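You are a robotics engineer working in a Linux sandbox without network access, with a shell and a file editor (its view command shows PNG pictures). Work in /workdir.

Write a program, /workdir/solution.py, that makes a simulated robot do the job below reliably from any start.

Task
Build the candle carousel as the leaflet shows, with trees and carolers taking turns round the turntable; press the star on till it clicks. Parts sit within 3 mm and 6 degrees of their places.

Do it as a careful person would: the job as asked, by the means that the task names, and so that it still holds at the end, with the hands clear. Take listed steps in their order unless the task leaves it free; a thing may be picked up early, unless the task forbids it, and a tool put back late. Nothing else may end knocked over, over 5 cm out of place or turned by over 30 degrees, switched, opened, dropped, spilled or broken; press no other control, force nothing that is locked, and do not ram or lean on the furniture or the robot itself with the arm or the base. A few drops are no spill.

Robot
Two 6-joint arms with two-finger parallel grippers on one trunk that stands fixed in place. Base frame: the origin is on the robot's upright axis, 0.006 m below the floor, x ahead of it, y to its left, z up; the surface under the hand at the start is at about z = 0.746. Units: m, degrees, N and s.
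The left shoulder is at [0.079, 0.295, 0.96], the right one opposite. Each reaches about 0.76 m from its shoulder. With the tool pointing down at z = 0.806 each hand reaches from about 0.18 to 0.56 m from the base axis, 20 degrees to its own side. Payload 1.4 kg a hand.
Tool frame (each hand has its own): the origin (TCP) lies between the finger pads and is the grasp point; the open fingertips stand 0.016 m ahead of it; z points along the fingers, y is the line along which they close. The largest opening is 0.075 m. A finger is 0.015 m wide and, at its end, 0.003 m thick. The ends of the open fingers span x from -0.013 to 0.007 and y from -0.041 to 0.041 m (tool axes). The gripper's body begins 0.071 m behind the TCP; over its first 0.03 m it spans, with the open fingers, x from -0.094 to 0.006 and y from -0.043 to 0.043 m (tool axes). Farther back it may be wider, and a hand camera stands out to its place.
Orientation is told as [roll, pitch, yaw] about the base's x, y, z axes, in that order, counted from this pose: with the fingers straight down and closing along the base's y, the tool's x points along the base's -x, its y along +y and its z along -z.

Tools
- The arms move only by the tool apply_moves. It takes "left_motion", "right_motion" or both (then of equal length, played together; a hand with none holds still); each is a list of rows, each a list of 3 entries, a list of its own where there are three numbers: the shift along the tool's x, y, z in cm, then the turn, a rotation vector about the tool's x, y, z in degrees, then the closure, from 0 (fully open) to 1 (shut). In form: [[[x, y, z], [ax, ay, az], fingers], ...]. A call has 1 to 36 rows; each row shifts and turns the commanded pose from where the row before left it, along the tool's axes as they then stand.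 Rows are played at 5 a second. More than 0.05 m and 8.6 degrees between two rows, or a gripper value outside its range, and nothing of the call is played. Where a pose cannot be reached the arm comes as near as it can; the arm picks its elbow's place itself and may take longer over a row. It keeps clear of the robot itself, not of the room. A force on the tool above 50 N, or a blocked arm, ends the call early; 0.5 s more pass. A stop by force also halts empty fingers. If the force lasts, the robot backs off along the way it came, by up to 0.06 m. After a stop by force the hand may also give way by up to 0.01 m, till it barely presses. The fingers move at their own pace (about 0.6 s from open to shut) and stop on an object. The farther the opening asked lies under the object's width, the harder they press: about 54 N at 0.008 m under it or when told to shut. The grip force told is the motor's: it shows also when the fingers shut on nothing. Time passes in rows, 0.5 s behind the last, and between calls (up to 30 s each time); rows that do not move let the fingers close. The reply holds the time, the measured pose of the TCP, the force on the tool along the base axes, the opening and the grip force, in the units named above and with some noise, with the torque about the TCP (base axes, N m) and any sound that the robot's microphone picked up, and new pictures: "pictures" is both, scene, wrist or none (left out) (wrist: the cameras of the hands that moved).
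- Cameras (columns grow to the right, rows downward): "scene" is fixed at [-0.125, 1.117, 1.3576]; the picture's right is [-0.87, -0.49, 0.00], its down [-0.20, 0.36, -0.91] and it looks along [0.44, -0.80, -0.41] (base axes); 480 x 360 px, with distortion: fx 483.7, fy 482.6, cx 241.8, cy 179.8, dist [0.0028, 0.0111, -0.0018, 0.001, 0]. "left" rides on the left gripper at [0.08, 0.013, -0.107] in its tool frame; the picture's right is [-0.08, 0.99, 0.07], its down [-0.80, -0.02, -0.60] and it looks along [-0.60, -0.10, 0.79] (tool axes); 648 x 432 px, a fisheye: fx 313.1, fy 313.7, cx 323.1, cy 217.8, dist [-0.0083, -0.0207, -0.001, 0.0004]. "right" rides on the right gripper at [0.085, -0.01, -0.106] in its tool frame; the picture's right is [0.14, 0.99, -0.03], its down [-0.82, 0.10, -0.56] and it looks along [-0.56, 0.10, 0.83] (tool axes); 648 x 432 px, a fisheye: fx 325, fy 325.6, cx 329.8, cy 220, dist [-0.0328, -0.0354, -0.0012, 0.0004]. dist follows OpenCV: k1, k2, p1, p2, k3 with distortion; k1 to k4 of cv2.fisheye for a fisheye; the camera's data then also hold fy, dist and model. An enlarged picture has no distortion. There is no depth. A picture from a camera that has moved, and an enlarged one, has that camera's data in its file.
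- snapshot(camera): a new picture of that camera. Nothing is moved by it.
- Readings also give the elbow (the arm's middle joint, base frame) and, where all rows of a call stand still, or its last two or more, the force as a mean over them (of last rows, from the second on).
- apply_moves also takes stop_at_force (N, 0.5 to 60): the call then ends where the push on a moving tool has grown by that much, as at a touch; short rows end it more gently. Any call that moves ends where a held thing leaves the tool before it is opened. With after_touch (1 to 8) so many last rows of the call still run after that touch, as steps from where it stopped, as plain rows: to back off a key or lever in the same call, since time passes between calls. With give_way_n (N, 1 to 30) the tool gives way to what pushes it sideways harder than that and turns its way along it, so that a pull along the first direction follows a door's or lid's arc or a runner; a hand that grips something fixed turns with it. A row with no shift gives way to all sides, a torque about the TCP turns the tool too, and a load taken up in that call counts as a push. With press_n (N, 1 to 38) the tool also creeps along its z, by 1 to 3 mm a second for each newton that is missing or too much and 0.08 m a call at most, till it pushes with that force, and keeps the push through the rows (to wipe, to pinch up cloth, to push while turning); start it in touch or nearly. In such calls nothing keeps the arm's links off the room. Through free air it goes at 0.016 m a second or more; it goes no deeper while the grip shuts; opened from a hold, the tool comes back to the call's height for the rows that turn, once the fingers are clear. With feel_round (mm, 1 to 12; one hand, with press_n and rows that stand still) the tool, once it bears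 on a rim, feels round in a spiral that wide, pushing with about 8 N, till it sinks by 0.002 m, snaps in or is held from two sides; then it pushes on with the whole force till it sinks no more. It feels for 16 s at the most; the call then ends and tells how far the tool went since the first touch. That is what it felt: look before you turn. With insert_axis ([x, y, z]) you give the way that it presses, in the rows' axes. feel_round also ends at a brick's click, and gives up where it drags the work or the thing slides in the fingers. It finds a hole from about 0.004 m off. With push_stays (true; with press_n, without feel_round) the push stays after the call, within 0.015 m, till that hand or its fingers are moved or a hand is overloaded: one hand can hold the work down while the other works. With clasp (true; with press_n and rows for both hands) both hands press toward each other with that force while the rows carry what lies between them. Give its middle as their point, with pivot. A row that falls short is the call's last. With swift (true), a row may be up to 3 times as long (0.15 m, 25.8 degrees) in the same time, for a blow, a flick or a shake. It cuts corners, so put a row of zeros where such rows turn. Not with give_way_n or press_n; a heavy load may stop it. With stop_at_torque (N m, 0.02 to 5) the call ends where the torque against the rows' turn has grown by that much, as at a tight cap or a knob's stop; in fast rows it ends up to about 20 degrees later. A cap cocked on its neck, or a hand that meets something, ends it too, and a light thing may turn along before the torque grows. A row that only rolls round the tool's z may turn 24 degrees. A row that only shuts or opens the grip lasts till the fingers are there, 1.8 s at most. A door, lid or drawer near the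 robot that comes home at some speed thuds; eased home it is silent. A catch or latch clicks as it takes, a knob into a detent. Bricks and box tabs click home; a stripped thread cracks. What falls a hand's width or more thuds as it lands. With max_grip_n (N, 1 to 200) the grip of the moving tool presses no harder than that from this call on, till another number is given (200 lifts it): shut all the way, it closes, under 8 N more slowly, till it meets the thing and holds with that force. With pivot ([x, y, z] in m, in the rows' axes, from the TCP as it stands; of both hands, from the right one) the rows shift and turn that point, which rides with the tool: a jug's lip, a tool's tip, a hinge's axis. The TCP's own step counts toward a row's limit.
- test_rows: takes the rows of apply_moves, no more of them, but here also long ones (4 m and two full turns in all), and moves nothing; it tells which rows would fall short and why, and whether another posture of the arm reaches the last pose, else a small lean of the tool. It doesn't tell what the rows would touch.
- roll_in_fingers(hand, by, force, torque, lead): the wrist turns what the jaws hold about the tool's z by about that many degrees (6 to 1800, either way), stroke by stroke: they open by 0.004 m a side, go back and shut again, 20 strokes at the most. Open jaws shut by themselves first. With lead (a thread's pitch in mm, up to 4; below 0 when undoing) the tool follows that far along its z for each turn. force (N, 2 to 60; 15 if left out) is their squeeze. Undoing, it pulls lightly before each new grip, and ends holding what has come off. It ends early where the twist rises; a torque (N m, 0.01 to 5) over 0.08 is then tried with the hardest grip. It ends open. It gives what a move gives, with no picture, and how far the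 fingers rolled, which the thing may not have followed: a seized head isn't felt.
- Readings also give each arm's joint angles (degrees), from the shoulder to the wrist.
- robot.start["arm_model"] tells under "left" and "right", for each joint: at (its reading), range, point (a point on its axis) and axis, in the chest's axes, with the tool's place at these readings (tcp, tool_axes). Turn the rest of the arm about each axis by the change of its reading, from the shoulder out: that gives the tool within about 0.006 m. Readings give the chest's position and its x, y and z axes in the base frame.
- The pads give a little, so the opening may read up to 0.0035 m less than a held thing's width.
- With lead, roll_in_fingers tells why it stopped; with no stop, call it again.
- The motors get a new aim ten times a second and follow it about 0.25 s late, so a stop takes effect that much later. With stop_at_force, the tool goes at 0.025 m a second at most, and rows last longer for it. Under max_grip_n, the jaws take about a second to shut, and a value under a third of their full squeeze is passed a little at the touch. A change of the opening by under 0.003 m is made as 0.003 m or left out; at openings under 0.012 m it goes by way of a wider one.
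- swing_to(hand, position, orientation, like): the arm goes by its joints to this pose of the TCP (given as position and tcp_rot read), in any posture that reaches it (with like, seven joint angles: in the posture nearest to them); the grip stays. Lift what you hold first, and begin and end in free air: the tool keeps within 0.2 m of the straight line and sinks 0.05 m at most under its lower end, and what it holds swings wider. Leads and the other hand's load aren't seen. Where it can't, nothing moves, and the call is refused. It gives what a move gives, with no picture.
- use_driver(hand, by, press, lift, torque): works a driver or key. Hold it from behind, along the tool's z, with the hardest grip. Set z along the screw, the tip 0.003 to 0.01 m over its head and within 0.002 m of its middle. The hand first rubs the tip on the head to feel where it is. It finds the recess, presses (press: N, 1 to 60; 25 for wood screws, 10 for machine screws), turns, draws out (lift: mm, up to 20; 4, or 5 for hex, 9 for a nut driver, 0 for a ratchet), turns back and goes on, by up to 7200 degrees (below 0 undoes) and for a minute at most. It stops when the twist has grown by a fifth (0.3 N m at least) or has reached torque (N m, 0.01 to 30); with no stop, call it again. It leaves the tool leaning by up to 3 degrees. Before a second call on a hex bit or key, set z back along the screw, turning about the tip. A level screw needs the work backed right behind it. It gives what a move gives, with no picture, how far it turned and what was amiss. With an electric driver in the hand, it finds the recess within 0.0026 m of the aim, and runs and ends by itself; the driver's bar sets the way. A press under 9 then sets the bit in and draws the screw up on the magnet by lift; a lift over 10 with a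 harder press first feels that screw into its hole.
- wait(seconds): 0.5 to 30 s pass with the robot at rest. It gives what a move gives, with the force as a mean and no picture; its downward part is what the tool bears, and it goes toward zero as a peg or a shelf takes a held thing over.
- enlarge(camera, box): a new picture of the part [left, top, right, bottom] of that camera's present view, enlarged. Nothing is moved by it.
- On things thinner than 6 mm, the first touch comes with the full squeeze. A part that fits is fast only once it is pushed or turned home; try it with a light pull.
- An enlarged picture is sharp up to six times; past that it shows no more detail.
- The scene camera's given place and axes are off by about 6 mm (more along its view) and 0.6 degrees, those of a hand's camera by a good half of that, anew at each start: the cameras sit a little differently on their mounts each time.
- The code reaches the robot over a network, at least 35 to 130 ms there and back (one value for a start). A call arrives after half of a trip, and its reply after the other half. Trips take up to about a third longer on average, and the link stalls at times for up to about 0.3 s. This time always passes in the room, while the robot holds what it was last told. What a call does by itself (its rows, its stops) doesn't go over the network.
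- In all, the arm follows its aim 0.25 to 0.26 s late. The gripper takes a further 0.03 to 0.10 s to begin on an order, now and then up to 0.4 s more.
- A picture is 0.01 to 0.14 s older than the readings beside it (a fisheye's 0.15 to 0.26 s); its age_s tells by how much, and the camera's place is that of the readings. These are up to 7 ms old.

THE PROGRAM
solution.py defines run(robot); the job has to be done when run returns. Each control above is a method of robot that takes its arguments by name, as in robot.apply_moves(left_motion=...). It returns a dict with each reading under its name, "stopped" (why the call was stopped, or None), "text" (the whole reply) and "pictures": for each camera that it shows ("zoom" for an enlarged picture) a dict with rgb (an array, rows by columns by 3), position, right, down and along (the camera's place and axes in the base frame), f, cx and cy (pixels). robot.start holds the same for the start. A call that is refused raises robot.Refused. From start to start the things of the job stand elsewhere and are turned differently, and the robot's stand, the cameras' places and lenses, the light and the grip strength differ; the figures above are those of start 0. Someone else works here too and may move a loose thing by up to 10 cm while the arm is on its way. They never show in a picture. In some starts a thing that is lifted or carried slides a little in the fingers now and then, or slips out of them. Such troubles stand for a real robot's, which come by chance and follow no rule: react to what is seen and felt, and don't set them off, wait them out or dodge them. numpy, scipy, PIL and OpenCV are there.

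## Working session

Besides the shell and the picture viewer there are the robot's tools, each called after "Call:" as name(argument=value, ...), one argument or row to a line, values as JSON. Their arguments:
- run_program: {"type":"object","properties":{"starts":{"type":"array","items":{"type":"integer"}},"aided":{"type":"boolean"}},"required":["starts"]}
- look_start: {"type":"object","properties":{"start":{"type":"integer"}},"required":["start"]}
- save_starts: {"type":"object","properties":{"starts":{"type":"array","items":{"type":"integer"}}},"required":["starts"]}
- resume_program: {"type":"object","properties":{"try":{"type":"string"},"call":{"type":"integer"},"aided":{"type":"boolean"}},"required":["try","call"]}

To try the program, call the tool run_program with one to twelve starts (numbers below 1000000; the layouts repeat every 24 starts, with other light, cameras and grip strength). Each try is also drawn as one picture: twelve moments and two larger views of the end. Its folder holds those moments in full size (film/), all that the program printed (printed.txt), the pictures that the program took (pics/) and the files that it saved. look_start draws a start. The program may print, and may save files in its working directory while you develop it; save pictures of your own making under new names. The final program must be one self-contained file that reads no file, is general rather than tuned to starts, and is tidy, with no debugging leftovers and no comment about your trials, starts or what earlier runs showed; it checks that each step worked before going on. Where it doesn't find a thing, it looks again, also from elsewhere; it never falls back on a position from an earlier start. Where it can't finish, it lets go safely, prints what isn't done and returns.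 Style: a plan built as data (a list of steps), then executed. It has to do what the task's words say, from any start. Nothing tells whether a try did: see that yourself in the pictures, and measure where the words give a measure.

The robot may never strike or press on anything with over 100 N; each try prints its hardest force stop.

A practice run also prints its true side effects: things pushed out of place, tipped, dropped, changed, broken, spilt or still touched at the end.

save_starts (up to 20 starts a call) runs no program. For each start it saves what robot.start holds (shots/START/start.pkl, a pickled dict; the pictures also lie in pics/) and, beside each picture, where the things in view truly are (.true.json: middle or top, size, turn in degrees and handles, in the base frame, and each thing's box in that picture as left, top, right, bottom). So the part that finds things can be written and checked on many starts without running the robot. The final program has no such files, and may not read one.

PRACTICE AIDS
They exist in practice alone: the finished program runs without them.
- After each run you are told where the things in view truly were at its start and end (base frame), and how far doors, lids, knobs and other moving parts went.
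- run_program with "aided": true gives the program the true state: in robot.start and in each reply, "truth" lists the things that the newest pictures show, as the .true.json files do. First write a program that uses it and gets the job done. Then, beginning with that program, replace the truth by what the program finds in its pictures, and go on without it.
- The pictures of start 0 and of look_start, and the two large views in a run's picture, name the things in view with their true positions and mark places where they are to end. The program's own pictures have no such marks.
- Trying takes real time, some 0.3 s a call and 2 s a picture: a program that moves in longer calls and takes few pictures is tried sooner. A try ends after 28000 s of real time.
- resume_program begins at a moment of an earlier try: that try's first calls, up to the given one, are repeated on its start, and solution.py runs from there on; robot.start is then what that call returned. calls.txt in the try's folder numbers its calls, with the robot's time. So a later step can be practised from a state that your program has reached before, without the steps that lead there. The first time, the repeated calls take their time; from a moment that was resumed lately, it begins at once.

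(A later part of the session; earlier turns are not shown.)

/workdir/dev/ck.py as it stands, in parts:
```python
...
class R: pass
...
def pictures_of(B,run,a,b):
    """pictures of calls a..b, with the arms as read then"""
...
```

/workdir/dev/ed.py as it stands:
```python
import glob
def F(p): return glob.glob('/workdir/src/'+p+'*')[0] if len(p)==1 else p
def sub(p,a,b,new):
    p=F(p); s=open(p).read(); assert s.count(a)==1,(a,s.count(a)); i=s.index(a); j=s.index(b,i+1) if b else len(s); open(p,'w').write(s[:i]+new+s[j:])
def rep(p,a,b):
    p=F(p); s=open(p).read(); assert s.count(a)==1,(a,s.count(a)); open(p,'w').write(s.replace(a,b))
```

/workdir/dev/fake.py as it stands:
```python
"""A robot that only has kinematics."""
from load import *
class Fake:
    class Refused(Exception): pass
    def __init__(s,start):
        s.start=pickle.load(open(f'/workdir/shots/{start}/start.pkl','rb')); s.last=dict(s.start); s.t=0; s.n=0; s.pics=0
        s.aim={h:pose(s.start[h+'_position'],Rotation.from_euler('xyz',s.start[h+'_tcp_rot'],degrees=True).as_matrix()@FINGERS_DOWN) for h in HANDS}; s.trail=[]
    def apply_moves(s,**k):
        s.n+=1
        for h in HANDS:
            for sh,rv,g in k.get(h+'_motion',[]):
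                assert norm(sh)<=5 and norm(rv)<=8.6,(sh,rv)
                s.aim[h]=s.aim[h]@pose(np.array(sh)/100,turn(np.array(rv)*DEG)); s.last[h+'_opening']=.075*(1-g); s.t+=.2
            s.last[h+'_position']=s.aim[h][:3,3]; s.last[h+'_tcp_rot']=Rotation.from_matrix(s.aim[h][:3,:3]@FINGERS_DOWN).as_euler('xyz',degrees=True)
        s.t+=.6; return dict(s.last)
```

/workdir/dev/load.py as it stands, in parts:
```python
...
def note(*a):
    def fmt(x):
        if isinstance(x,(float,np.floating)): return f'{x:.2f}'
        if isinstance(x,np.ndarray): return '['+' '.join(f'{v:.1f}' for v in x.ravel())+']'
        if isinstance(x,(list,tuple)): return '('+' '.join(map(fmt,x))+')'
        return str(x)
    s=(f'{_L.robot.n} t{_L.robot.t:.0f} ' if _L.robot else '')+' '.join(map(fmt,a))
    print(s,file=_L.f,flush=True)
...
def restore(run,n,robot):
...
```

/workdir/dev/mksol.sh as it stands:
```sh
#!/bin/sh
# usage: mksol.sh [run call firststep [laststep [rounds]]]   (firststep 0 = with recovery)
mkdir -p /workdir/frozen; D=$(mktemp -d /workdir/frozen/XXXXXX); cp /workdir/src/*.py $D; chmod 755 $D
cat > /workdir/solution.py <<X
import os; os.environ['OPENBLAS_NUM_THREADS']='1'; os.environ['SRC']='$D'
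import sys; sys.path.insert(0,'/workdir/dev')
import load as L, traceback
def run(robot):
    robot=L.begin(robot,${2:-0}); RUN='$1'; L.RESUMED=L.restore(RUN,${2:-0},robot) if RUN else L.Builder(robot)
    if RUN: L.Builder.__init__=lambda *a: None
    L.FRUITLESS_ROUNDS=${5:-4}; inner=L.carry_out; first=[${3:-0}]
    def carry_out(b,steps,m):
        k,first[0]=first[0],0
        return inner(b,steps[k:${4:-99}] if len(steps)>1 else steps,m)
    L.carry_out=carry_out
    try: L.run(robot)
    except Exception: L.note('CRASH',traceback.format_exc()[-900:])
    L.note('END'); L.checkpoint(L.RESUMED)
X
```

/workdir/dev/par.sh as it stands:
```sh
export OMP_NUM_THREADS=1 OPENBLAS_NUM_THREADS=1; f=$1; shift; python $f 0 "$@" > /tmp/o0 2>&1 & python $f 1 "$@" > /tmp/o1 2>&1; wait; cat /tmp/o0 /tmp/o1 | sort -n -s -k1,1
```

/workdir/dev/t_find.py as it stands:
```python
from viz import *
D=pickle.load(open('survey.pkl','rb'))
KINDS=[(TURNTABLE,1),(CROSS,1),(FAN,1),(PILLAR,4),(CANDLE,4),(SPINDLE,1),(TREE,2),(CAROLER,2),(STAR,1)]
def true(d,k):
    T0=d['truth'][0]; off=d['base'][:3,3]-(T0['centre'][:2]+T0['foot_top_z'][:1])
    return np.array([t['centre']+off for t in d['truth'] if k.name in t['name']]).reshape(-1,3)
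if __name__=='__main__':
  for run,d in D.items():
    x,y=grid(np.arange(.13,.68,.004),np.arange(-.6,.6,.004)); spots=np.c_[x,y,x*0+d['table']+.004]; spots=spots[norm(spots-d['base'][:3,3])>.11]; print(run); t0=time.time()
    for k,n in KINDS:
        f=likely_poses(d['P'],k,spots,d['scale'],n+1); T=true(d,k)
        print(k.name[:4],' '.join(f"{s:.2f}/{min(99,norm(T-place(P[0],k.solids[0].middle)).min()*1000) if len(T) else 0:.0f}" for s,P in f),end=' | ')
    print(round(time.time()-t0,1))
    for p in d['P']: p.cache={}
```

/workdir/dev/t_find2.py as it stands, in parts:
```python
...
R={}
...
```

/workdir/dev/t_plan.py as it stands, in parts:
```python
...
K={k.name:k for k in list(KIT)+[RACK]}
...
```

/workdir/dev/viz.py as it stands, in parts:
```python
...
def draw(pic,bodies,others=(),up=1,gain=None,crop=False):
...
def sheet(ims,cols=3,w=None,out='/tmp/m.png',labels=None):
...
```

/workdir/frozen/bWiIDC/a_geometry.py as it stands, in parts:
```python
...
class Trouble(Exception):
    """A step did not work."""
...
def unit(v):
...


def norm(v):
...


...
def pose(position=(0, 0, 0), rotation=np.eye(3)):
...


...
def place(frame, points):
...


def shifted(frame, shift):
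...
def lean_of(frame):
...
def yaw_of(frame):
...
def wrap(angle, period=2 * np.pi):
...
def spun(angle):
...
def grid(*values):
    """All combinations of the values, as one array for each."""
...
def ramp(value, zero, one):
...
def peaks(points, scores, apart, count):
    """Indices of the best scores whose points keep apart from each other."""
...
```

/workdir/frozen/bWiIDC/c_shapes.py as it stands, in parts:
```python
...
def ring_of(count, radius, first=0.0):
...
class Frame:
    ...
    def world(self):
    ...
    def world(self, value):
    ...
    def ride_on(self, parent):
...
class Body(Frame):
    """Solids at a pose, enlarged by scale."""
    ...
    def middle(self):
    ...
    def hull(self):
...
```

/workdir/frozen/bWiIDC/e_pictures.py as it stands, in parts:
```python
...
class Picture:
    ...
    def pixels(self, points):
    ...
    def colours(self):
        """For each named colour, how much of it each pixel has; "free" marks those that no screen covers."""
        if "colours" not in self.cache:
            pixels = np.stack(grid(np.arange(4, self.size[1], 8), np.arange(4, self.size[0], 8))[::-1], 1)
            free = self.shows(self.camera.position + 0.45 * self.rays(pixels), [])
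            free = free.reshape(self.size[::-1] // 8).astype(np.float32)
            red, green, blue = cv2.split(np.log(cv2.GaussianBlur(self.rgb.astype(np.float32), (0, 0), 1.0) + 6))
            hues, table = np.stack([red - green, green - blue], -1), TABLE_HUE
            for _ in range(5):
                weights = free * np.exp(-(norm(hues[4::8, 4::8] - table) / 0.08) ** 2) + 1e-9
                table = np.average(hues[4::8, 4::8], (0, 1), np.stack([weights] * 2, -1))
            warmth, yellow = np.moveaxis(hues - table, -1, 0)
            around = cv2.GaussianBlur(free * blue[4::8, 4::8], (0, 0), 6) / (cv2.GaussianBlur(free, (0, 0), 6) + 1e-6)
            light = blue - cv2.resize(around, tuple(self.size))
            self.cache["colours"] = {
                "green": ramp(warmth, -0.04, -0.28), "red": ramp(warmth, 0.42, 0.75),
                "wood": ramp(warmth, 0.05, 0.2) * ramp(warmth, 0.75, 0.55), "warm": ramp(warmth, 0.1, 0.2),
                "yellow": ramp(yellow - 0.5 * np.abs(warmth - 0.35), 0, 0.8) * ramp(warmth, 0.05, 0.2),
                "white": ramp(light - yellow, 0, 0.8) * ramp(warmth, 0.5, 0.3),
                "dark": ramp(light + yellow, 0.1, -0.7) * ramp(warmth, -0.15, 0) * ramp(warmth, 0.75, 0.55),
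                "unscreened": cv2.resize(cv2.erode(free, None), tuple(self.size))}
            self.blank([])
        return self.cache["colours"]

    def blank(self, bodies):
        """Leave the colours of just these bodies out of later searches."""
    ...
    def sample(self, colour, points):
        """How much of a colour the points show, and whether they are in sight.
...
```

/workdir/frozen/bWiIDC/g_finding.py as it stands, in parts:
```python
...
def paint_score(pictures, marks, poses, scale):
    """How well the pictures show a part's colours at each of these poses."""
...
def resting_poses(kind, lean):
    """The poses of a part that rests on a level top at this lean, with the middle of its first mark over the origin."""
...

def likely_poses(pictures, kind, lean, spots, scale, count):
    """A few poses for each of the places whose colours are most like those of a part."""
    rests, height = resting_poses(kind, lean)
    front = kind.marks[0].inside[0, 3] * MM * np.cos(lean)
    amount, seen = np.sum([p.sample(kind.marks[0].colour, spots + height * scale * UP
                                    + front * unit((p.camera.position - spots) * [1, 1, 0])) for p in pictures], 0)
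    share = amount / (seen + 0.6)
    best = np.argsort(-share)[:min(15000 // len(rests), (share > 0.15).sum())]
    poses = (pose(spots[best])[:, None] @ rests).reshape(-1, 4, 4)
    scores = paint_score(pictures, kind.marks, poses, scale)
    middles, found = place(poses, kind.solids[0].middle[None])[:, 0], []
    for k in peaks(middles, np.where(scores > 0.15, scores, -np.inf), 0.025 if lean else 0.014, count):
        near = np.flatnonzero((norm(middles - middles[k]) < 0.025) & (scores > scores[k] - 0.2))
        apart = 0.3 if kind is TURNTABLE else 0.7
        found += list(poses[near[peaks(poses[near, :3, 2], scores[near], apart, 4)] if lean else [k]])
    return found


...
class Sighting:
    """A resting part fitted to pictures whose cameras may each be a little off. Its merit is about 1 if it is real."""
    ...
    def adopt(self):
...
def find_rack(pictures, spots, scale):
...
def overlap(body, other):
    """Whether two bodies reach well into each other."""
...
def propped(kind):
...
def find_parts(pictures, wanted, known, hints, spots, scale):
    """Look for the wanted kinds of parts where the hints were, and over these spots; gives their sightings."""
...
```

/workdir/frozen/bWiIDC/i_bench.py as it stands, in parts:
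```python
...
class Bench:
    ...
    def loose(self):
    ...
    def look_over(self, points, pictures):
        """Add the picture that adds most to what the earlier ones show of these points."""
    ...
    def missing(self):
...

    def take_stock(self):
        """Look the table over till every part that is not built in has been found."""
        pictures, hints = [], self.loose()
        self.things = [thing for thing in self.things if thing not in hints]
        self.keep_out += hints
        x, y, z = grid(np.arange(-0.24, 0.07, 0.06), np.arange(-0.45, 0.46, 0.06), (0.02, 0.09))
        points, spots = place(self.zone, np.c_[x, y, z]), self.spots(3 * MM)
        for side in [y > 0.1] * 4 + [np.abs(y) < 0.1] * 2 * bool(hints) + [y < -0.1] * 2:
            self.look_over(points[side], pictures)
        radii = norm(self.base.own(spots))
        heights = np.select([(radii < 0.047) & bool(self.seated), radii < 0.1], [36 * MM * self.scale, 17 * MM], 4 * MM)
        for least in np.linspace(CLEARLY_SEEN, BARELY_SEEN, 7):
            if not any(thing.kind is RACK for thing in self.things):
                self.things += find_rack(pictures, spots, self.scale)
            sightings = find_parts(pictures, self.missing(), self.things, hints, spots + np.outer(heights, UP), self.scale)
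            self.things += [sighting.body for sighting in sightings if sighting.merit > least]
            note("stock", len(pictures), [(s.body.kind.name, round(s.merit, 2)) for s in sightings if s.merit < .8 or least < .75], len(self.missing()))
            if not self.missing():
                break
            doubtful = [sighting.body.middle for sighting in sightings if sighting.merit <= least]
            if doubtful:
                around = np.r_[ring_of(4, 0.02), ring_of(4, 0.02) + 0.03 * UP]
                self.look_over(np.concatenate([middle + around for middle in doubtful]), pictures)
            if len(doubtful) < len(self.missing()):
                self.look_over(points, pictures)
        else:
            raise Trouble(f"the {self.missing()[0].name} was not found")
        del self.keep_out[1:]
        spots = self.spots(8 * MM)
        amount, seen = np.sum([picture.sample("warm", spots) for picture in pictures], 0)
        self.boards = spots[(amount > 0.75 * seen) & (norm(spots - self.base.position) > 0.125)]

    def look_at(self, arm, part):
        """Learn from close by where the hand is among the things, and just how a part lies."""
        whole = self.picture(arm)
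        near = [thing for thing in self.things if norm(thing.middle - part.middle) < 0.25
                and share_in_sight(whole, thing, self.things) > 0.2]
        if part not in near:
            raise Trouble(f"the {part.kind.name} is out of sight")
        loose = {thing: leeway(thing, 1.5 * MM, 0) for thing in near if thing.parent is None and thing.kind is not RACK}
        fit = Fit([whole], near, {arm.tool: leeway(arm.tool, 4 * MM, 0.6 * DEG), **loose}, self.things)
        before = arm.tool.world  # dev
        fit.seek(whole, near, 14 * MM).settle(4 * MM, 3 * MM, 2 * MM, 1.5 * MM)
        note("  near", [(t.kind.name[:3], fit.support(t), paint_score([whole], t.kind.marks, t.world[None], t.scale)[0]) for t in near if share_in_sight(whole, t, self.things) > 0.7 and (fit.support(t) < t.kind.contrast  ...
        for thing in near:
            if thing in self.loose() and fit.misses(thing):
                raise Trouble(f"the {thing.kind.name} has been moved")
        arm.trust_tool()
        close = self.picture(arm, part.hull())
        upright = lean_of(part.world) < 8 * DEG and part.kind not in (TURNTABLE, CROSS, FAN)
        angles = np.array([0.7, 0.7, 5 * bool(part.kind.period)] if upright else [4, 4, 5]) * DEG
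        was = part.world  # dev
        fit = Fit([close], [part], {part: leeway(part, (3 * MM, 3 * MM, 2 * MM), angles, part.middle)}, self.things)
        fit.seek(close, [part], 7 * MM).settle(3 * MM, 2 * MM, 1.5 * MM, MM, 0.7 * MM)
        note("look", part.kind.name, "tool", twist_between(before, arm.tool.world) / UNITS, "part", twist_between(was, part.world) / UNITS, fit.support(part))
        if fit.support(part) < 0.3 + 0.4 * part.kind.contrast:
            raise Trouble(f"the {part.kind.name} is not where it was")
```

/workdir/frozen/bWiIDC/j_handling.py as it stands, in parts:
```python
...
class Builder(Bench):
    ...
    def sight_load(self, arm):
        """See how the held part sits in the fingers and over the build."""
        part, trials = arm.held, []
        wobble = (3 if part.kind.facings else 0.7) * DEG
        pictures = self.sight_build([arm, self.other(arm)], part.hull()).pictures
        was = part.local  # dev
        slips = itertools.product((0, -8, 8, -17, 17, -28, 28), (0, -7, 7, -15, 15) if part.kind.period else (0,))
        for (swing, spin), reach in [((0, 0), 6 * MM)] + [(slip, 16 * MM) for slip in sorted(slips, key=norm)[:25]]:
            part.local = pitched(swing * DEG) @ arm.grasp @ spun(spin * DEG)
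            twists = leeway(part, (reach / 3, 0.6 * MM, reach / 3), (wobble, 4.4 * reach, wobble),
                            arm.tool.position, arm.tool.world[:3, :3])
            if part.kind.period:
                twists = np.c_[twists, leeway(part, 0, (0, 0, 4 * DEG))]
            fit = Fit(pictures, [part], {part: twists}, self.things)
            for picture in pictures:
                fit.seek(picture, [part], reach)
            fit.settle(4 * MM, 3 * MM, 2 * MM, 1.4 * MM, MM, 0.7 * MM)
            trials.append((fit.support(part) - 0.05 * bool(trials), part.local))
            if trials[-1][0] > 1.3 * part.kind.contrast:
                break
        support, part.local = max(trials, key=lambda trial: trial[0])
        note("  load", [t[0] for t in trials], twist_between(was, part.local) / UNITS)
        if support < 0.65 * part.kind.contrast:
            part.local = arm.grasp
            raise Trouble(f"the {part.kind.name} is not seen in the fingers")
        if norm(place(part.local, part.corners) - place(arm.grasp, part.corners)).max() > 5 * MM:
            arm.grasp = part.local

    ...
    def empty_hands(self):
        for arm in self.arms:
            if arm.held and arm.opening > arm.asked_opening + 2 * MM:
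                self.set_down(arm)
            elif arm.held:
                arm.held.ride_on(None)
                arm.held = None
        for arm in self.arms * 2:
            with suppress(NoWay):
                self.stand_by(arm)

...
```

```bash
cd /workdir/dev; python - <<'X'
from ed import *
rep('j','(3 if part.kind.facings else 0.7)','(3 if part.kind is STAR else 0.7)')
X
cat > t5.py <<'X'
from ck import *
B=restore('021_start30',55,R()); P=pictures_of(B,'021_start30',31,43)
m=np.array([.42,.29,B.table+.01]); ims=[]
for p in P: p.blank([t for t in B.things if t.kind is not RACK])
for p in P[:4]+P[6:]:
    c=np.maximum(p.pixels(m).astype(int),60); sl=np.s_[c[1]-60:c[1]+60,c[0]-60:c[0]+60]
    ims+=[p.rgb[sl]]+[np.repeat((p.colours()[k][sl]*255).astype(np.uint8)[...,None],3,2) for k in ('yellow','free')]
sheet(ims,6,220)
spots=B.spots(3*MM)+4*MM*UP
for G in [P]+[[p] for p in P]:
    g=np.array(likely_poses(G,STAR,STAR.fallen,spots,B.scale,3))
    if len(g): print(len(G),[(round(float(s),2),np.round(norm(x[:3,3]-m)/MM).tolist()) for s,x in zip(paint_score(G,STAR.marks,g,B.scale),g)])
X
python t5.py
```

```text
7 [(0.33, 134.0), (0.31, 118.0), (0.3, 144.0), (0.3, 126.0), (0.31, 60.0), (0.27, 46.0), (0.22, 50.0), (0.21, 61.0), (0.3, 110.0), (0.26, 107.0), (0.25, 122.0), (0.18, 88.0)]
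1 [(0.5, 84.0), (0.39, 52.0), (0.38, 85.0), (0.36, 63.0), (0.46, 78.0), (0.42, 93.0), (0.34, 72.0), (0.33, 85.0), (0.43, 90.0), (0.35, 84.0), (0.29, 83.0), (0.29, 101.0)]
1 [(0.5, 156.0), (0.49, 138.0), (0.45, 140.0), (0.44, 150.0), (0.45, 140.0), (0.44, 150.0), (0.41, 157.0), (0.4, 120.0), (0.49, 138.0), (0.49, 156.0), (0.43, 131.0), (0.42, 125.0)]
1 [(0.45, 551.0), (0.41, 569.0), (0.35, 552.0), (0.26, 525.0), (0.42, 567.0), (0.42, 596.0), (0.35, 583.0), (0.32, 590.0), (0.41, 11.0), (0.34, 18.0), (0.29, 25.0), (0.28, 28.0)]
1 [(0.45, 138.0), (0.39, 148.0), (0.38, 149.0), (0.32, 126.0), (0.42, 93.0), (0.35, 106.0), (0.34, 86.0), (0.34, 68.0), (0.41, 103.0), (0.41, 113.0), (0.36, 117.0), (0.34, 129.0)]
1 [(0.39, 177.0), (0.35, 152.0), (0.34, 167.0), (0.31, 149.0), (0.38, 166.0), (0.36, 167.0), (0.35, 152.0), (0.31, 149.0), (0.3, 23.0), (0.25, 11.0), (0.2, 36.0), (0.18, 48.0)]
1 [(0.28, 135.0), (0.18, 129.0), (0.18, 152.0), (0.18, 141.0), (0.26, 437.0), (0.18, 426.0), (0.15, 436.0), (0.08, 416.0), (0.26, 91.0), (0.26, 93.0), (0.25, 95.0), (0.22, 71.0)]
1 [(0.39, 145.0), (0.33, 125.0), (0.32, 147.0), (0.3, 138.0), (0.37, 133.0), (0.25, 140.0), (0.21, 120.0), (0.37, 144.0), (0.36, 164.0), (0.33, 146.0), (0.3, 138.0)]
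```

View /tmp/m.png

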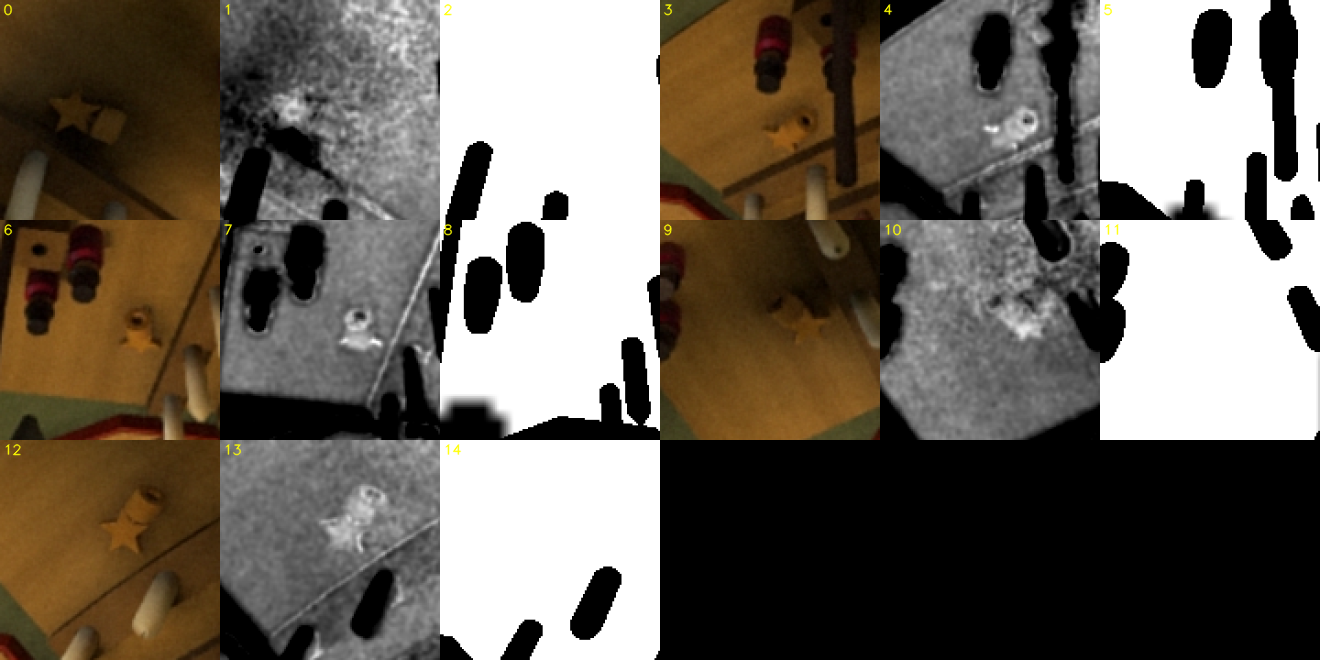

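```bash
cd /workdir/dev; cat > t_yel.py <<'X'
from t_plan import *
from ck import pictures_of
class RR: pass
def case(run):
    if run in D:
        d=D[run]; F=pose(d['base'][:3,3])@spun(wrap(yaw_of(d['base']),np.pi/2))
        x,y=grid(np.arange(-.3,.12,.003),np.arange(-.55,.55,.003)); spots=place(F,np.c_[x,y,x*0+.004])
        th=[Body(BASE,BASE.solids,d['scale'],d['base'])]+[Body(K[n],K[n].solids,d['scale'],W) for n,W,*_ in R[run]]
        st=[t for t in th if t.kind is STAR]
        return d['P'],spots,d['scale'],[t for t in th if t.kind not in (STAR,RACK)],st[0].middle if st else np.zeros(3),lean_of(st[0].world)>1 if st else 1
    B=restore('021_start30',55,RR()); P=pictures_of(B,'021_start30',*run)
    return P,B.spots(3*MM)+4*MM*UP,B.scale,[t for t in B.things if t.kind is not RACK],np.array([.42,.29,B.table+.015]),1
for run in (list(D)+[(31,41),(62,76)])[int(sys.argv[1])::2]:
    P,spots,sc,th,m,ly=case(run)
    for p in P: p.blank(th)
    g=np.array(likely_poses(P,STAR,STAR.fallen*ly,spots,sc,5)).reshape(-1,4,4); s=paint_score(P,STAR.marks,g,sc); e=norm(place(g,[(0,0,.021)])[:,0]-m)
    print(run[9:] if run in D else 30,'true %.2f false %.2f'%(max([0,*s[e<.025]]),max([0,*s[e>.05]])),flush=True)
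    for p in P: p.cache={}
X
sh par.sh t_yel.py | tr '\n' ';'; echo; python - <<'X'
from ed import *
rep('e','''            self.cache["colours"] = {
''','''            golden = (yellow - 0.5 * np.abs(warmth - 0.35)).clip(0) * ramp(warmth, 0.05, 0.2)
            narrow, wide = (np.ones((int(share * self.focal[0]),) * 2, np.uint8) for share in (0.1, 0.17))
            ground = cv2.dilate(cv2.erode(cv2.GaussianBlur(golden, (0, 0), 3), narrow), wide)
            self.cache["colours"] = {
''')
rep('e','ramp(yellow - 0.5 * np.abs(warmth - 0.35), 0, 0.8) * ramp(warmth, 0.05, 0.2)','ramp(golden, 0, 0.75) * ramp(golden - ground, 0.03, 0.2)')
X
sh par.sh t_yel.py | tr '\n' ';'
```

```text
0 true 0.76 false 0.34;1 true 0.87 false 0.31;2 true 0.67 false 0.46;3 true 0.67 false 0.58;4 true 0.56 false 0.39;5 true 0.42 false 0.29;6 true 0.52 false 0.45;8 true 0.51 false 0.49;9 true 0.74 false 0.19;10 true 0.40 false 0.41;11 true 0.53 false 0.66;12 true 0.82 false 0.44;13 true 0.00 false 0.40;14 true 0.78 false 0.51;15 true 0.51 false 0.25;16 true 0.52 false 0.54;17 true 0.00 false 0.58;18 true 0.50 false 0.55;19 true 0.68 false 0.43;20 true 0.83 false 0.52;21 true 0.68 false 0.53;22 true 0.47 false 0.00;23 true 0.56 false 0.33;30 true 0.26 false 0.33;30 true 0.00 false 0.33;
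0 true 0.93 false 0.42;1 true 0.88 false 0.34;2 true 0.89 false 0.63;3 true 0.74 false 0.62;4 true 0.62 false 0.42;5 true 0.54 false 0.31;6 true 0.78 false 0.48;8 true 0.59 false 0.60;9 true 0.86 false 0.20;10 true 0.43 false 0.46;11 true 0.58 false 0.67;12 true 0.83 false 0.46;13 true 0.00 false 0.44;14 true 0.80 false 0.51;15 true 0.56 false 0.28;16 true 0.53 false 0.59;17 true 0.60 false 0.63;18 true 0.56 false 0.55;19 true 0.72 false 0.46;20 true 0.88 false 0.68;21 true 0.72 false 0.56;22 true 0.58 false 0.36;23 true 0.66 false 0.38;30 true 0.51 false 0.38;30 true 0.44 false 0.36;
```

```bash
cd /workdir/dev; grep -n "golden" ../src/e_pictures.py | cut -c1-80; sed -n '/^def standing/,$p' ../src/g_finding.py; grep -n "is STAR else 0.7" ../src/j_handling.py
```

```text
84:            golden = (yellow - 0.5 * np.abs(warmth - 0.35)).clip(0) * ramp(wa
86:            ground = cv2.dilate(cv2.erode(cv2.GaussianBlur(golden, (0, 0), 3)
90:                "yellow": ramp(golden, 0, 0.75) * ramp(golden - ground, 0.03,
def standing(kind):
    """Like lying and propped, this gives leans of a part, each with a height over the level top."""
    return [(0.0, 0.0)]


def lying(kind):
    return [(kind.fallen, 0.0)]


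def propped(kind):
    return itertools.product(np.abs(kind.fallen + np.radians([-11, 0, 11])), np.array([0, 12, 25]) * MM)


def find_parts(pictures, wanted, known, hints, spots, scale):
    """Look for the wanted kinds of parts where the hints were, and over these spots; gives their sightings."""
    def take(sightings, least):
        for sighting in sorted(sightings, key=lambda each: -each.merit):
            body = sighting.body
            if sighting.merit > least and body.kind in wanted and not any(overlap(body, part) for part in parts):
                wanted.remove(body.kind)
                parts.append(sighting.adopt())
                found.append(sighting)
        for picture in pictures:
            picture.blank([part for part in parts if not (hints and part.kind in (BASE, TURNTABLE))])

    wanted, parts, found, doubtful = list(wanted), [body for body in known if body.kind is not RACK], [], []
    take([], 0)
    expected = [Sighting(pictures, hint, known + hints) for hint in hints]
    for sighting in expected:
        sighting.merit *= 1.35
    take(expected, CLEARLY_SEEN)
    singly = [pictures] + [[picture] for picture in pictures[-6:]]
    for groups, attitudes, least in (([pictures], (standing,), CLEARLY_SEEN), ([pictures], (standing, lying), CLEARLY_SEEN),
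                                     ([pictures], (propped,), CLEARLY_SEEN), (singly, (standing, lying), BARELY_SEEN)):
        for kind in dict.fromkeys(wanted):
            guesses, ways = [], {way for attitude in attitudes for way in attitude(kind)}
            for group, (lean, rise) in itertools.product(groups, sorted(ways)):
                count = 1 if propped in attitudes else wanted.count(kind) + 2 * (group is pictures)
                guesses += likely_poses(group, kind, lean, spots + rise * UP, scale, count)
            if propped in attitudes and guesses:
                guesses = np.array(guesses)[np.argsort(-paint_score(pictures, kind.marks, np.array(guesses), scale))[:8]]
            doubtful += [Sighting(pictures, Body(kind, kind.solids, scale, guess), known + parts) for guess in guesses]
            take([sighting for sighting in doubtful if sighting.body.kind is kind], least)
    return found
197:        wobble = (3 if part.kind is STAR else 0.7) * DEG
```

```bash
cd /workdir/dev; cat > e8.py <<'X'
from ed import *
sub('g','def likely_poses(','    poses = (pose(spots[best])','''def likely_poses(pictures, kind, lean, spots, scale, count):
    """A few poses for each of the places whose colours are most like those of a part."""
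    rests, height = resting_poses(kind, lean)
    front, best = kind.marks[0].inside[0, 3] * MM * np.cos(lean), []
    for colour in [kind.marks[0].colour] + ["yellow"] * bool(lean and kind is PILLAR):
        amount, seen = np.sum([p.sample(colour, spots + height * scale * UP
                                        + front * unit((p.camera.position - spots) * [1, 1, 0])) for p in pictures], 0)
        share = amount / (seen + 0.6)
        best += list(np.argsort(-share)[:min(15000 // len(rests), (share > 0.15).sum())])
''')
sub('g','def find_parts(',None,'''def find_parts(pictures, wanted, known, hints, spots, scale, doubts=(), effort=0):
    """Look for the wanted kinds of parts over these spots; gives their sightings.

    hints are the parts as they were last known, and doubts those that fewer pictures showed faintly.
    """
    def take(sightings, least):
        for sighting in sorted(sightings, key=lambda each: -each.merit):
            body = sighting.body
            if sighting.merit > least and body.kind in wanted and not any(overlap(body, part) for part in parts):
                wanted.remove(body.kind)
                parts.append(sighting.adopt())
                found.append(sighting)
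        for picture in pictures:
            picture.blank([part for part in parts if not (hints and part.kind in (BASE, TURNTABLE))])

    def search(groups, attitudes, least):
        for kind in dict.fromkeys(wanted):
            for group, attitude in itertools.product(groups, attitudes):
                count = wanted.count(kind) + (2 + effort) * (group is pictures)
                guesses = np.reshape([guess for lean, rise in attitude(kind) for guess
                                      in likely_poses(group, kind, lean, spots + rise * UP, scale, count)], (-1, 4, 4))
                ends, scores = place(guesses, [0 * UP, 0.04 * UP]), paint_score(group, kind.marks, guesses, scale)
                for guess in guesses[peaks(ends.reshape(-1, 6), scores, 0.019, 4 * count)]:
                    tried.append(Sighting(pictures, Body(kind, kind.solids, scale, guess), known + parts))
            take([sighting for sighting in tried if sighting.body.kind is kind], least)

    wanted, parts, found = list(wanted), [body for body in known if body.kind is not RACK], []
    take([], 0)
    tried = [Sighting(pictures, body, known + hints) for body in hints + [d for d in doubts if d not in hints]]
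    for sighting in tried[:len(hints)]:
        sighting.merit *= 1.35
    take(tried, CLEARLY_SEEN)
    search([pictures], [standing], CLEARLY_SEEN)
    search([pictures], [standing, lying] + [propped] * bool(effort), CLEARLY_SEEN)
    search([[picture] for picture in pictures[-6:]], [standing, lying], BARELY_SEEN)
    return found
''')
rep('g','''    return [(kind.fallen, 0.0)]
''','''    return [(kind.fallen, 0.0)] * bool(kind.fallen)
''')
rep('g','itertools.product(np.abs(kind.fallen + np.radians([-11, 0, 11])),','itertools.product(np.unique(np.abs(kind.fallen + np.radians([-11, 0, 11]))),')
rep('i','for least in np.linspace(CLEARLY_SEEN, BARELY_SEEN, 7):','for effort, least in enumerate(np.linspace(CLEARLY_SEEN, BARELY_SEEN, 7)):')
rep('i','''            sightings = find_parts(pictures, self.missing(), self.things, hints, spots + np.outer(heights, UP), self.scale)
''','''            hints = [hint for hint in hints if hint not in self.things]
            sightings = find_parts(pictures, self.missing(), self.things, hints, spots + np.outer(heights, UP),
                                   self.scale, doubts, effort)
''')
rep('i','        pictures, hints = [], self.loose()','        pictures, hints, doubts = [], self.loose(), []')
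sub('i','            doubtful = [sighting.body.middle','        else:\n            raise Trouble(f"the {self.missing','''            doubts = [sighting.body for sighting in sightings if sighting.merit <= least]
            if doubts:
                around = np.r_[ring_of(4, 0.02), ring_of(4, 0.02) + 0.03 * UP]
                self.look_over(np.concatenate([doubt.middle + around for doubt in doubts]), pictures)
            if len(doubts) < len(self.missing()):
                self.look_over(points, pictures)
''')
X
python e8.py; cat > t5.py <<'X'
from ck import *
for run,ck,a,b in (('020_start18',216,188,202),('021_start30',55,31,41),('021_start30',55,62,76)):
  for eff in (0,1):
    B=restore(run,ck,R()); P=pictures_of(B,run,a,b)
    spots=B.spots(3*MM)+4*MM*UP
    t=time.time(); f=find_parts(P,B.missing(),B.things,[],spots,B.scale,(),eff); print(round(time.time()-t),[(s.body.kind.name,round(s.merit,2),s.body.middle,round(lean_of(s.body.world)/DEG)) for s in f])
X
python t5.py; time sh par.sh t_find2.py | sed 's/ l[012];/;/g'
```

```text
4 []
11 []
2 [('star', np.float64(0.91), array([0.44, 0.29, 0.74]), 102)]
6 [('star', np.float64(0.91), array([0.44, 0.29, 0.74]), 102)]
3 [('star', np.float64(0.86), array([0.44, 0.29, 0.74]), 102)]
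8 [('star', np.float64(0.86), array([0.44, 0.29, 0.74]), 102)]
0 16 19 s 3  star m1.06 e0 l98; cand m0.69 e8;
1 15 19 s 3  star m0.91 e0 l95; cand m0.75 e4; cand m0.74 e4; cand m0.59 e5; spin m0.62 e297;
2 17 16 s 3  star m1.14 e0 l102;
3 16 19 s 3  pill m0.74 e6; cand m0.47 e4; caro m0.60 e7; star m1.02 e0 l98;
4 16 17 s 3  tree m0.93 e4 l97; star m0.86 e0 l102; tree m0.65 e9;
5 16 13 s 3  star m1.10 e0;
6 17 12 s 3  star m0.88 e0 l100;
8 12 31 s 3  pill m0.73 e11; cand m0.61 e10; spin m0.56 e10; tree m0.47 e9; caro m0.59 e6; caro m0.54 e12; star m0.46 e0;
9 17 12 s 3  turn m0.84 e15 l19; star m0.82 e0 l99;
10 17 15 s 3  star m1.03 e0 l96;
11 17 14 s 3  star m1.29 e0 l99;
12 17 32 s 3  star m1.09 e0 l100; pill m0.74 e2; pill m0.69 e2; pill m0.67 e3; pill m0.62 e3; cand m0.75 e2; cand m0.69 e2; cand m0.55 e2; tree m0.69 e5; caro m0.73 e4;
13 16 13 s 3 
14 17 12 s 3  star m0.93 e0 l100;
15 17 11 s 3  turn m1.15 e19; spin m0.77 e14; caro m1.03 e16; caro m0.97 e14; star m1.05 e0 l99;
16 17 12 s 3  tree m0.89 e14; star m0.98 e0;
17 17 19 s 3  turn m0.77 e19 l20; tree m1.05 e14; caro m0.91 e14; caro m0.85 e15; star m1.03 e0 l97; pill m0.73 e11; pill m0.60 e9; cand m0.48 e12; tree m0.63 e9;
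18 17 28 s 3  star m0.93 e0 l99; turn m0.69 e13 l20; tree m0.64 e8; caro m0.77 e13 l89; caro m0.58 e11;
19 17 15 s 3  star m0.93 e0 l103; pill m0.71 e4;
20 17 30 s 3  tree m0.88 e7 l98; caro m1.01 e9 l85; cand m0.66 e3; cand m0.59 e6; star m0.73 e0 l98;
21 17 13 s 3  star m1.15 e0 l103;
22 17 16 s 3  caro m0.88 e7 l89; star m0.67 e0 l99;
23 17 32 s 3  pill m0.99 e15; spin m0.76 e14; caro m1.02 e23; star m1.08 e0 l96; turn m0.53 e15 l20; pill m0.75 e14; pill m0.67 e13; cand m0.72 e8; cand m0.72 e13; cand m0.65 e14; tree m0.74 e14; tree m0.70 e9;
real	3m48.144s
user	6m46.167s
sys	0m11.027s
```

```bash
cd /workdir/dev; cat > t6.py <<'X'
from t_plan import *
ims=[]
for run in D:
    if run[9:] not in ('20','22','13'): continue
    d=D[run]; P=d['P']; sc=d['scale']; F=pose(d['base'][:3,3])@spun(wrap(yaw_of(d['base']),np.pi/2))
    x,y=grid(np.arange(-.3,.12,.003),np.arange(-.55,.55,.003)); spots=place(F,np.c_[x,y,x*0+.004])
    th=[Body(BASE,BASE.solids,d['scale'],d['base'])]+[Body(K[n],K[n].solids,d['scale'],W) for n,W,*_ in R[run]]
    st=[t for t in th if t.kind is STAR]; oth=[t for t in th if t.kind is not STAR]
    if not st: ims+=[draw(p,[]) for p in P[:4]]; continue
    st=st[0]
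    for p in P: p.blank([t for t in oth if t.kind is not RACK])
    print(run,st.middle,lean_of(st.world)/DEG,Sighting(P,st,oth).merit)
    for lean in (0,STAR.fallen):
        for g in likely_poses(P,STAR,lean,spots,sc,3):
            b=Body(STAR,STAR.solids,sc,g); e=(b.middle-st.middle)/MM; s=Sighting(P,b,oth)
            if norm(e)<40: print(round(lean/DEG),paint_score(P,STAR.marks,g[None],sc),e,round(g[:3,2]@st.world[:3,2],2),round(s.merit,2),(b.middle-st.middle)/MM)
sheet(ims,2)
X
python t6.py
```

```text
014_start20 [0.21 0.41 0.75] 99.11706843464736 0.7556296469924537
0 [0.43] [18.68 14.17 14.55] -0.13 0.26 [15.72 13.51 14.97]
101 [0.88] [ 5.25  3.42 -1.05] 1.0 0.83 [ 5.11  0.6  -2.81]
101 [0.74] [11.63  7.15 -1.05] -0.91 0.55 [17.68  9.73 -3.46]
101 [0.68] [11.66 -3.8  -1.05] 0.7 0.43 [11.99 -0.51 -3.22]
101 [0.87] [ 8.62  1.15 -1.05] -0.91 0.65 [ 9.59  3.19 -5.91]
101 [0.82] [ 4.71 -5.79 -1.05] 0.96 0.57 [ 8.48 -4.11 -3.32]
101 [0.68] [ 6.65 -3.31 -1.05] -0.44 0.52 [10.05 -2.32  0.36]
014_start22 [ 0.42 -0.3   0.77] 0.25548511644129096 0.9516279914682646
0 [0.58] [-8.66  4.68 -1.09] 1.0 0.69 [-6.94  3.49 -0.87]
0 [0.52] [-27.48   2.24  -1.09] 1.0 0.06 [-24.71   7.36  -0.74]
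0 [0.42] [ 5.48 -1.13 -1.09] 1.0 0.91 [ 1.28  0.3  -1.17]
101 [0.73] [-11.25  -1.28  -5.22] -0.18 0.38 [-12.35  -2.45  -5.62]
101 [0.66] [-17.21   0.59  -5.22] -0.2 0.27 [-18.08   2.48  -4.71]
101 [0.55] [-0.59  5.65 -5.22] -0.19 0.27 [ 8.23  6.3  -4.56]
101 [0.66] [ -8.48  -0.49 -14.68] -0.2 0.17 [ -3.16   3.21 -14.06]
101 [0.63] [ -4.79   0.52 -14.68] -0.18 0.36 [ 11.46   1.56 -13.68]
101 [0.55] [-0.59  5.65 -5.22] -0.19 0.27 [ 8.23  6.3  -4.56]
101 [0.48] [-11.83  -3.97 -14.68] -0.19 0.3 [ -7.39   2.96 -14.05]
```

```bash
cd /workdir/dev; cat > t5.py <<'X'
from ck import *
B=restore('020_start18',216,R()); P=pictures_of(B,'020_start18',188,202)
spots=B.spots(3*MM)+4*MM*UP
m=np.array([.652,.297,B.table+.01]); ims=[]
for p in P: p.blank([t for t in B.things if t.kind is not RACK])
sp=spots[norm(spots-m)<.035]
for lean,rise in propped(PILLAR):
    rests,h=resting_poses(PILLAR,lean); g=(pose(sp+rise*UP)[:,None]@rests).reshape(-1,4,4); sc=paint_score(P,PILLAR.marks,g,B.scale); k=sc.argmax()
    b=Body(PILLAR,PILLAR.solids,B.scale,g[k]); a=(b.middle-m)/MM; s=Sighting(P,b,B.things)
    sh=[]
    for c in ('green','yellow'):
        am,se=np.sum([p.sample(c,np.r_[[sp[k//len(rests)]],spots]+(rise+h)*UP) for p in P],0); z=am/(se+.6); sh+=[z[0],(z>z[0]).sum()]
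    print(round(lean/DEG),rise,round(sc[k],2),a,round(s.merit,2),(b.middle-m)/MM,round(lean_of(b.world)/DEG),len(s.mounts),np.array(sh))
X
python t5.py
```

```text
79 0.0 0.23 [  8.36 -15.11  11.86] 0.39 [  1.81 -16.09  10.01] 78 4 [   0.   5227.      0.08 3310.  ]
79 0.012 0.15 [ 3.8  -7.98 23.86] 0.1 [  4.6  -14.76  23.01] 74 4 [    0.11    52.       0.   13326.  ]
79 0.025 0.12 [ -3.29 -12.64  36.86] 0.09 [ -5.16 -11.99  34.12] 73 4 [    0.    4482.       0.01 10437.  ]
90 0.0 0.19 [ 17.17 -16.94   2.46] 0.34 [  4.28 -12.54   2.07] 83 3 [   0.  5400.     0.1 3199. ]
90 0.012 0.14 [-28.61 -16.59  14.46] 0.26 [-38.49 -15.87  11.71] 87 4 [   0.   5151.      0.12 1899.  ]
90 0.025 0.14 [  2.49 -13.9   27.46] 0.15 [  7.93 -13.    26.53] 88 4 [   0.   4772.      0.02 7803.  ]
101 0.0 0.26 [  4.92 -17.44  11.41] 0.44 [  0.87 -17.12  11.47] 105 4 [   0.   5236.      0.17 1120.  ]
101 0.012 0.16 [ 3.72 -8.05 23.41] 0.04 [-2.82 -4.93 24.14] 101 4 [    0.11    50.       0.   13296.  ]
101 0.025 0.11 [  0.17 -10.37  36.41] 0.09 [-4.7  -8.75 37.15] 104 4 [    0.01  3115.       0.   13893.  ]
```

```bash
cd /workdir/dev; cat > e9.py <<'X'
from ed import *
sub('i','    def take_stock(self):','    def look_at(self','''    def take_stock(self):
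        """Look the table over till every part that is not built in has been found."""
        def likely(places, effort):
            """At every other try, just the places near where missing parts were last known to be."""
            lost = [hint.middle[:2] for hint in hints if hint not in self.things and hint.kind in self.missing()]
            apart = cdist(places[:, :2], lost).min(1) if lost and effort % 2 else np.zeros(len(places))
            return places[apart < apart.min() + 0.09 + 0.02 * effort]

        pictures, hints, doubts = [], self.loose(), []
        self.things = [thing for thing in self.things if thing not in hints]
        self.keep_out += hints
        x, y, z = grid(np.arange(-0.24, 0.07, 0.06), np.arange(-0.45, 0.46, 0.06), (0.02, 0.09))
        points, spots = place(self.zone, np.c_[x, y, z]), self.spots(3 * MM)
        for side in [y > 0.1] * 4 + [np.abs(y) < 0.1] * 2 * bool(hints) + [y < -0.1] * 2:
            self.look_over(points[side], pictures)
        radii = norm(self.base.own(spots))
        spots[:, 2] += np.select([(radii < 0.047) & bool(self.seated), radii < 0.1], [36 * self.scale, 17], 4) * MM
        for effort, least in enumerate(np.linspace(CLEARLY_SEEN, BARELY_SEEN, 7)):
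            if not any(thing.kind is RACK for thing in self.things):
                self.things += find_rack(pictures, self.spots(3 * MM), self.scale)
            sightings = find_parts(pictures, self.missing(), self.things, [h for h in hints if h not in self.things],
                                   likely(spots, effort), self.scale, doubts, effort)
            self.things += [sighting.body for sighting in sightings if sighting.merit > least]
            note("stock", len(pictures), [(s.body.kind.name, round(s.merit, 2)) for s in sightings if s.merit < .8 or least < .75], len(self.missing()))
            if not self.missing():
                break
            doubts = [sighting.body for sighting in sightings if sighting.merit <= least]
            if doubts:
                around = np.r_[ring_of(4, 0.02), ring_of(4, 0.02) + 0.03 * UP]
                self.look_over(np.concatenate([doubt.middle + around for doubt in doubts]), pictures)
            for _ in range((len(doubts) < len(self.missing())) * (1 + bool(hints))):
                self.look_over(likely(points, effort + 1), pictures)
        else:
            name = self.missing()[0].name
            for hint in hints:
                self.things += [hint] * (hint not in self.things and hint.kind in self.missing())
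            raise Trouble(f"the {name} was not found")
        del self.keep_out[1:]
        spots = self.spots(8 * MM)
        amount, seen = np.sum([picture.sample("warm", spots) for picture in pictures], 0)
        self.boards = spots[(amount > 0.75 * seen) & (norm(spots - self.base.position) > 0.125)]

''')
rep('j','''            elif arm.held:
                arm.held.ride_on(None)
                arm.held = None
''','''            elif arm.held:
                arm.held.ride_on(None)
                arm.held.world = shifted(arm.held.world, (self.table - arm.held.hull()[:, 2].min()) * UP)
                arm.held = None
''')
X
python e9.py; cd ..; sh dev/mksol.sh
```

```text
(no output)
```

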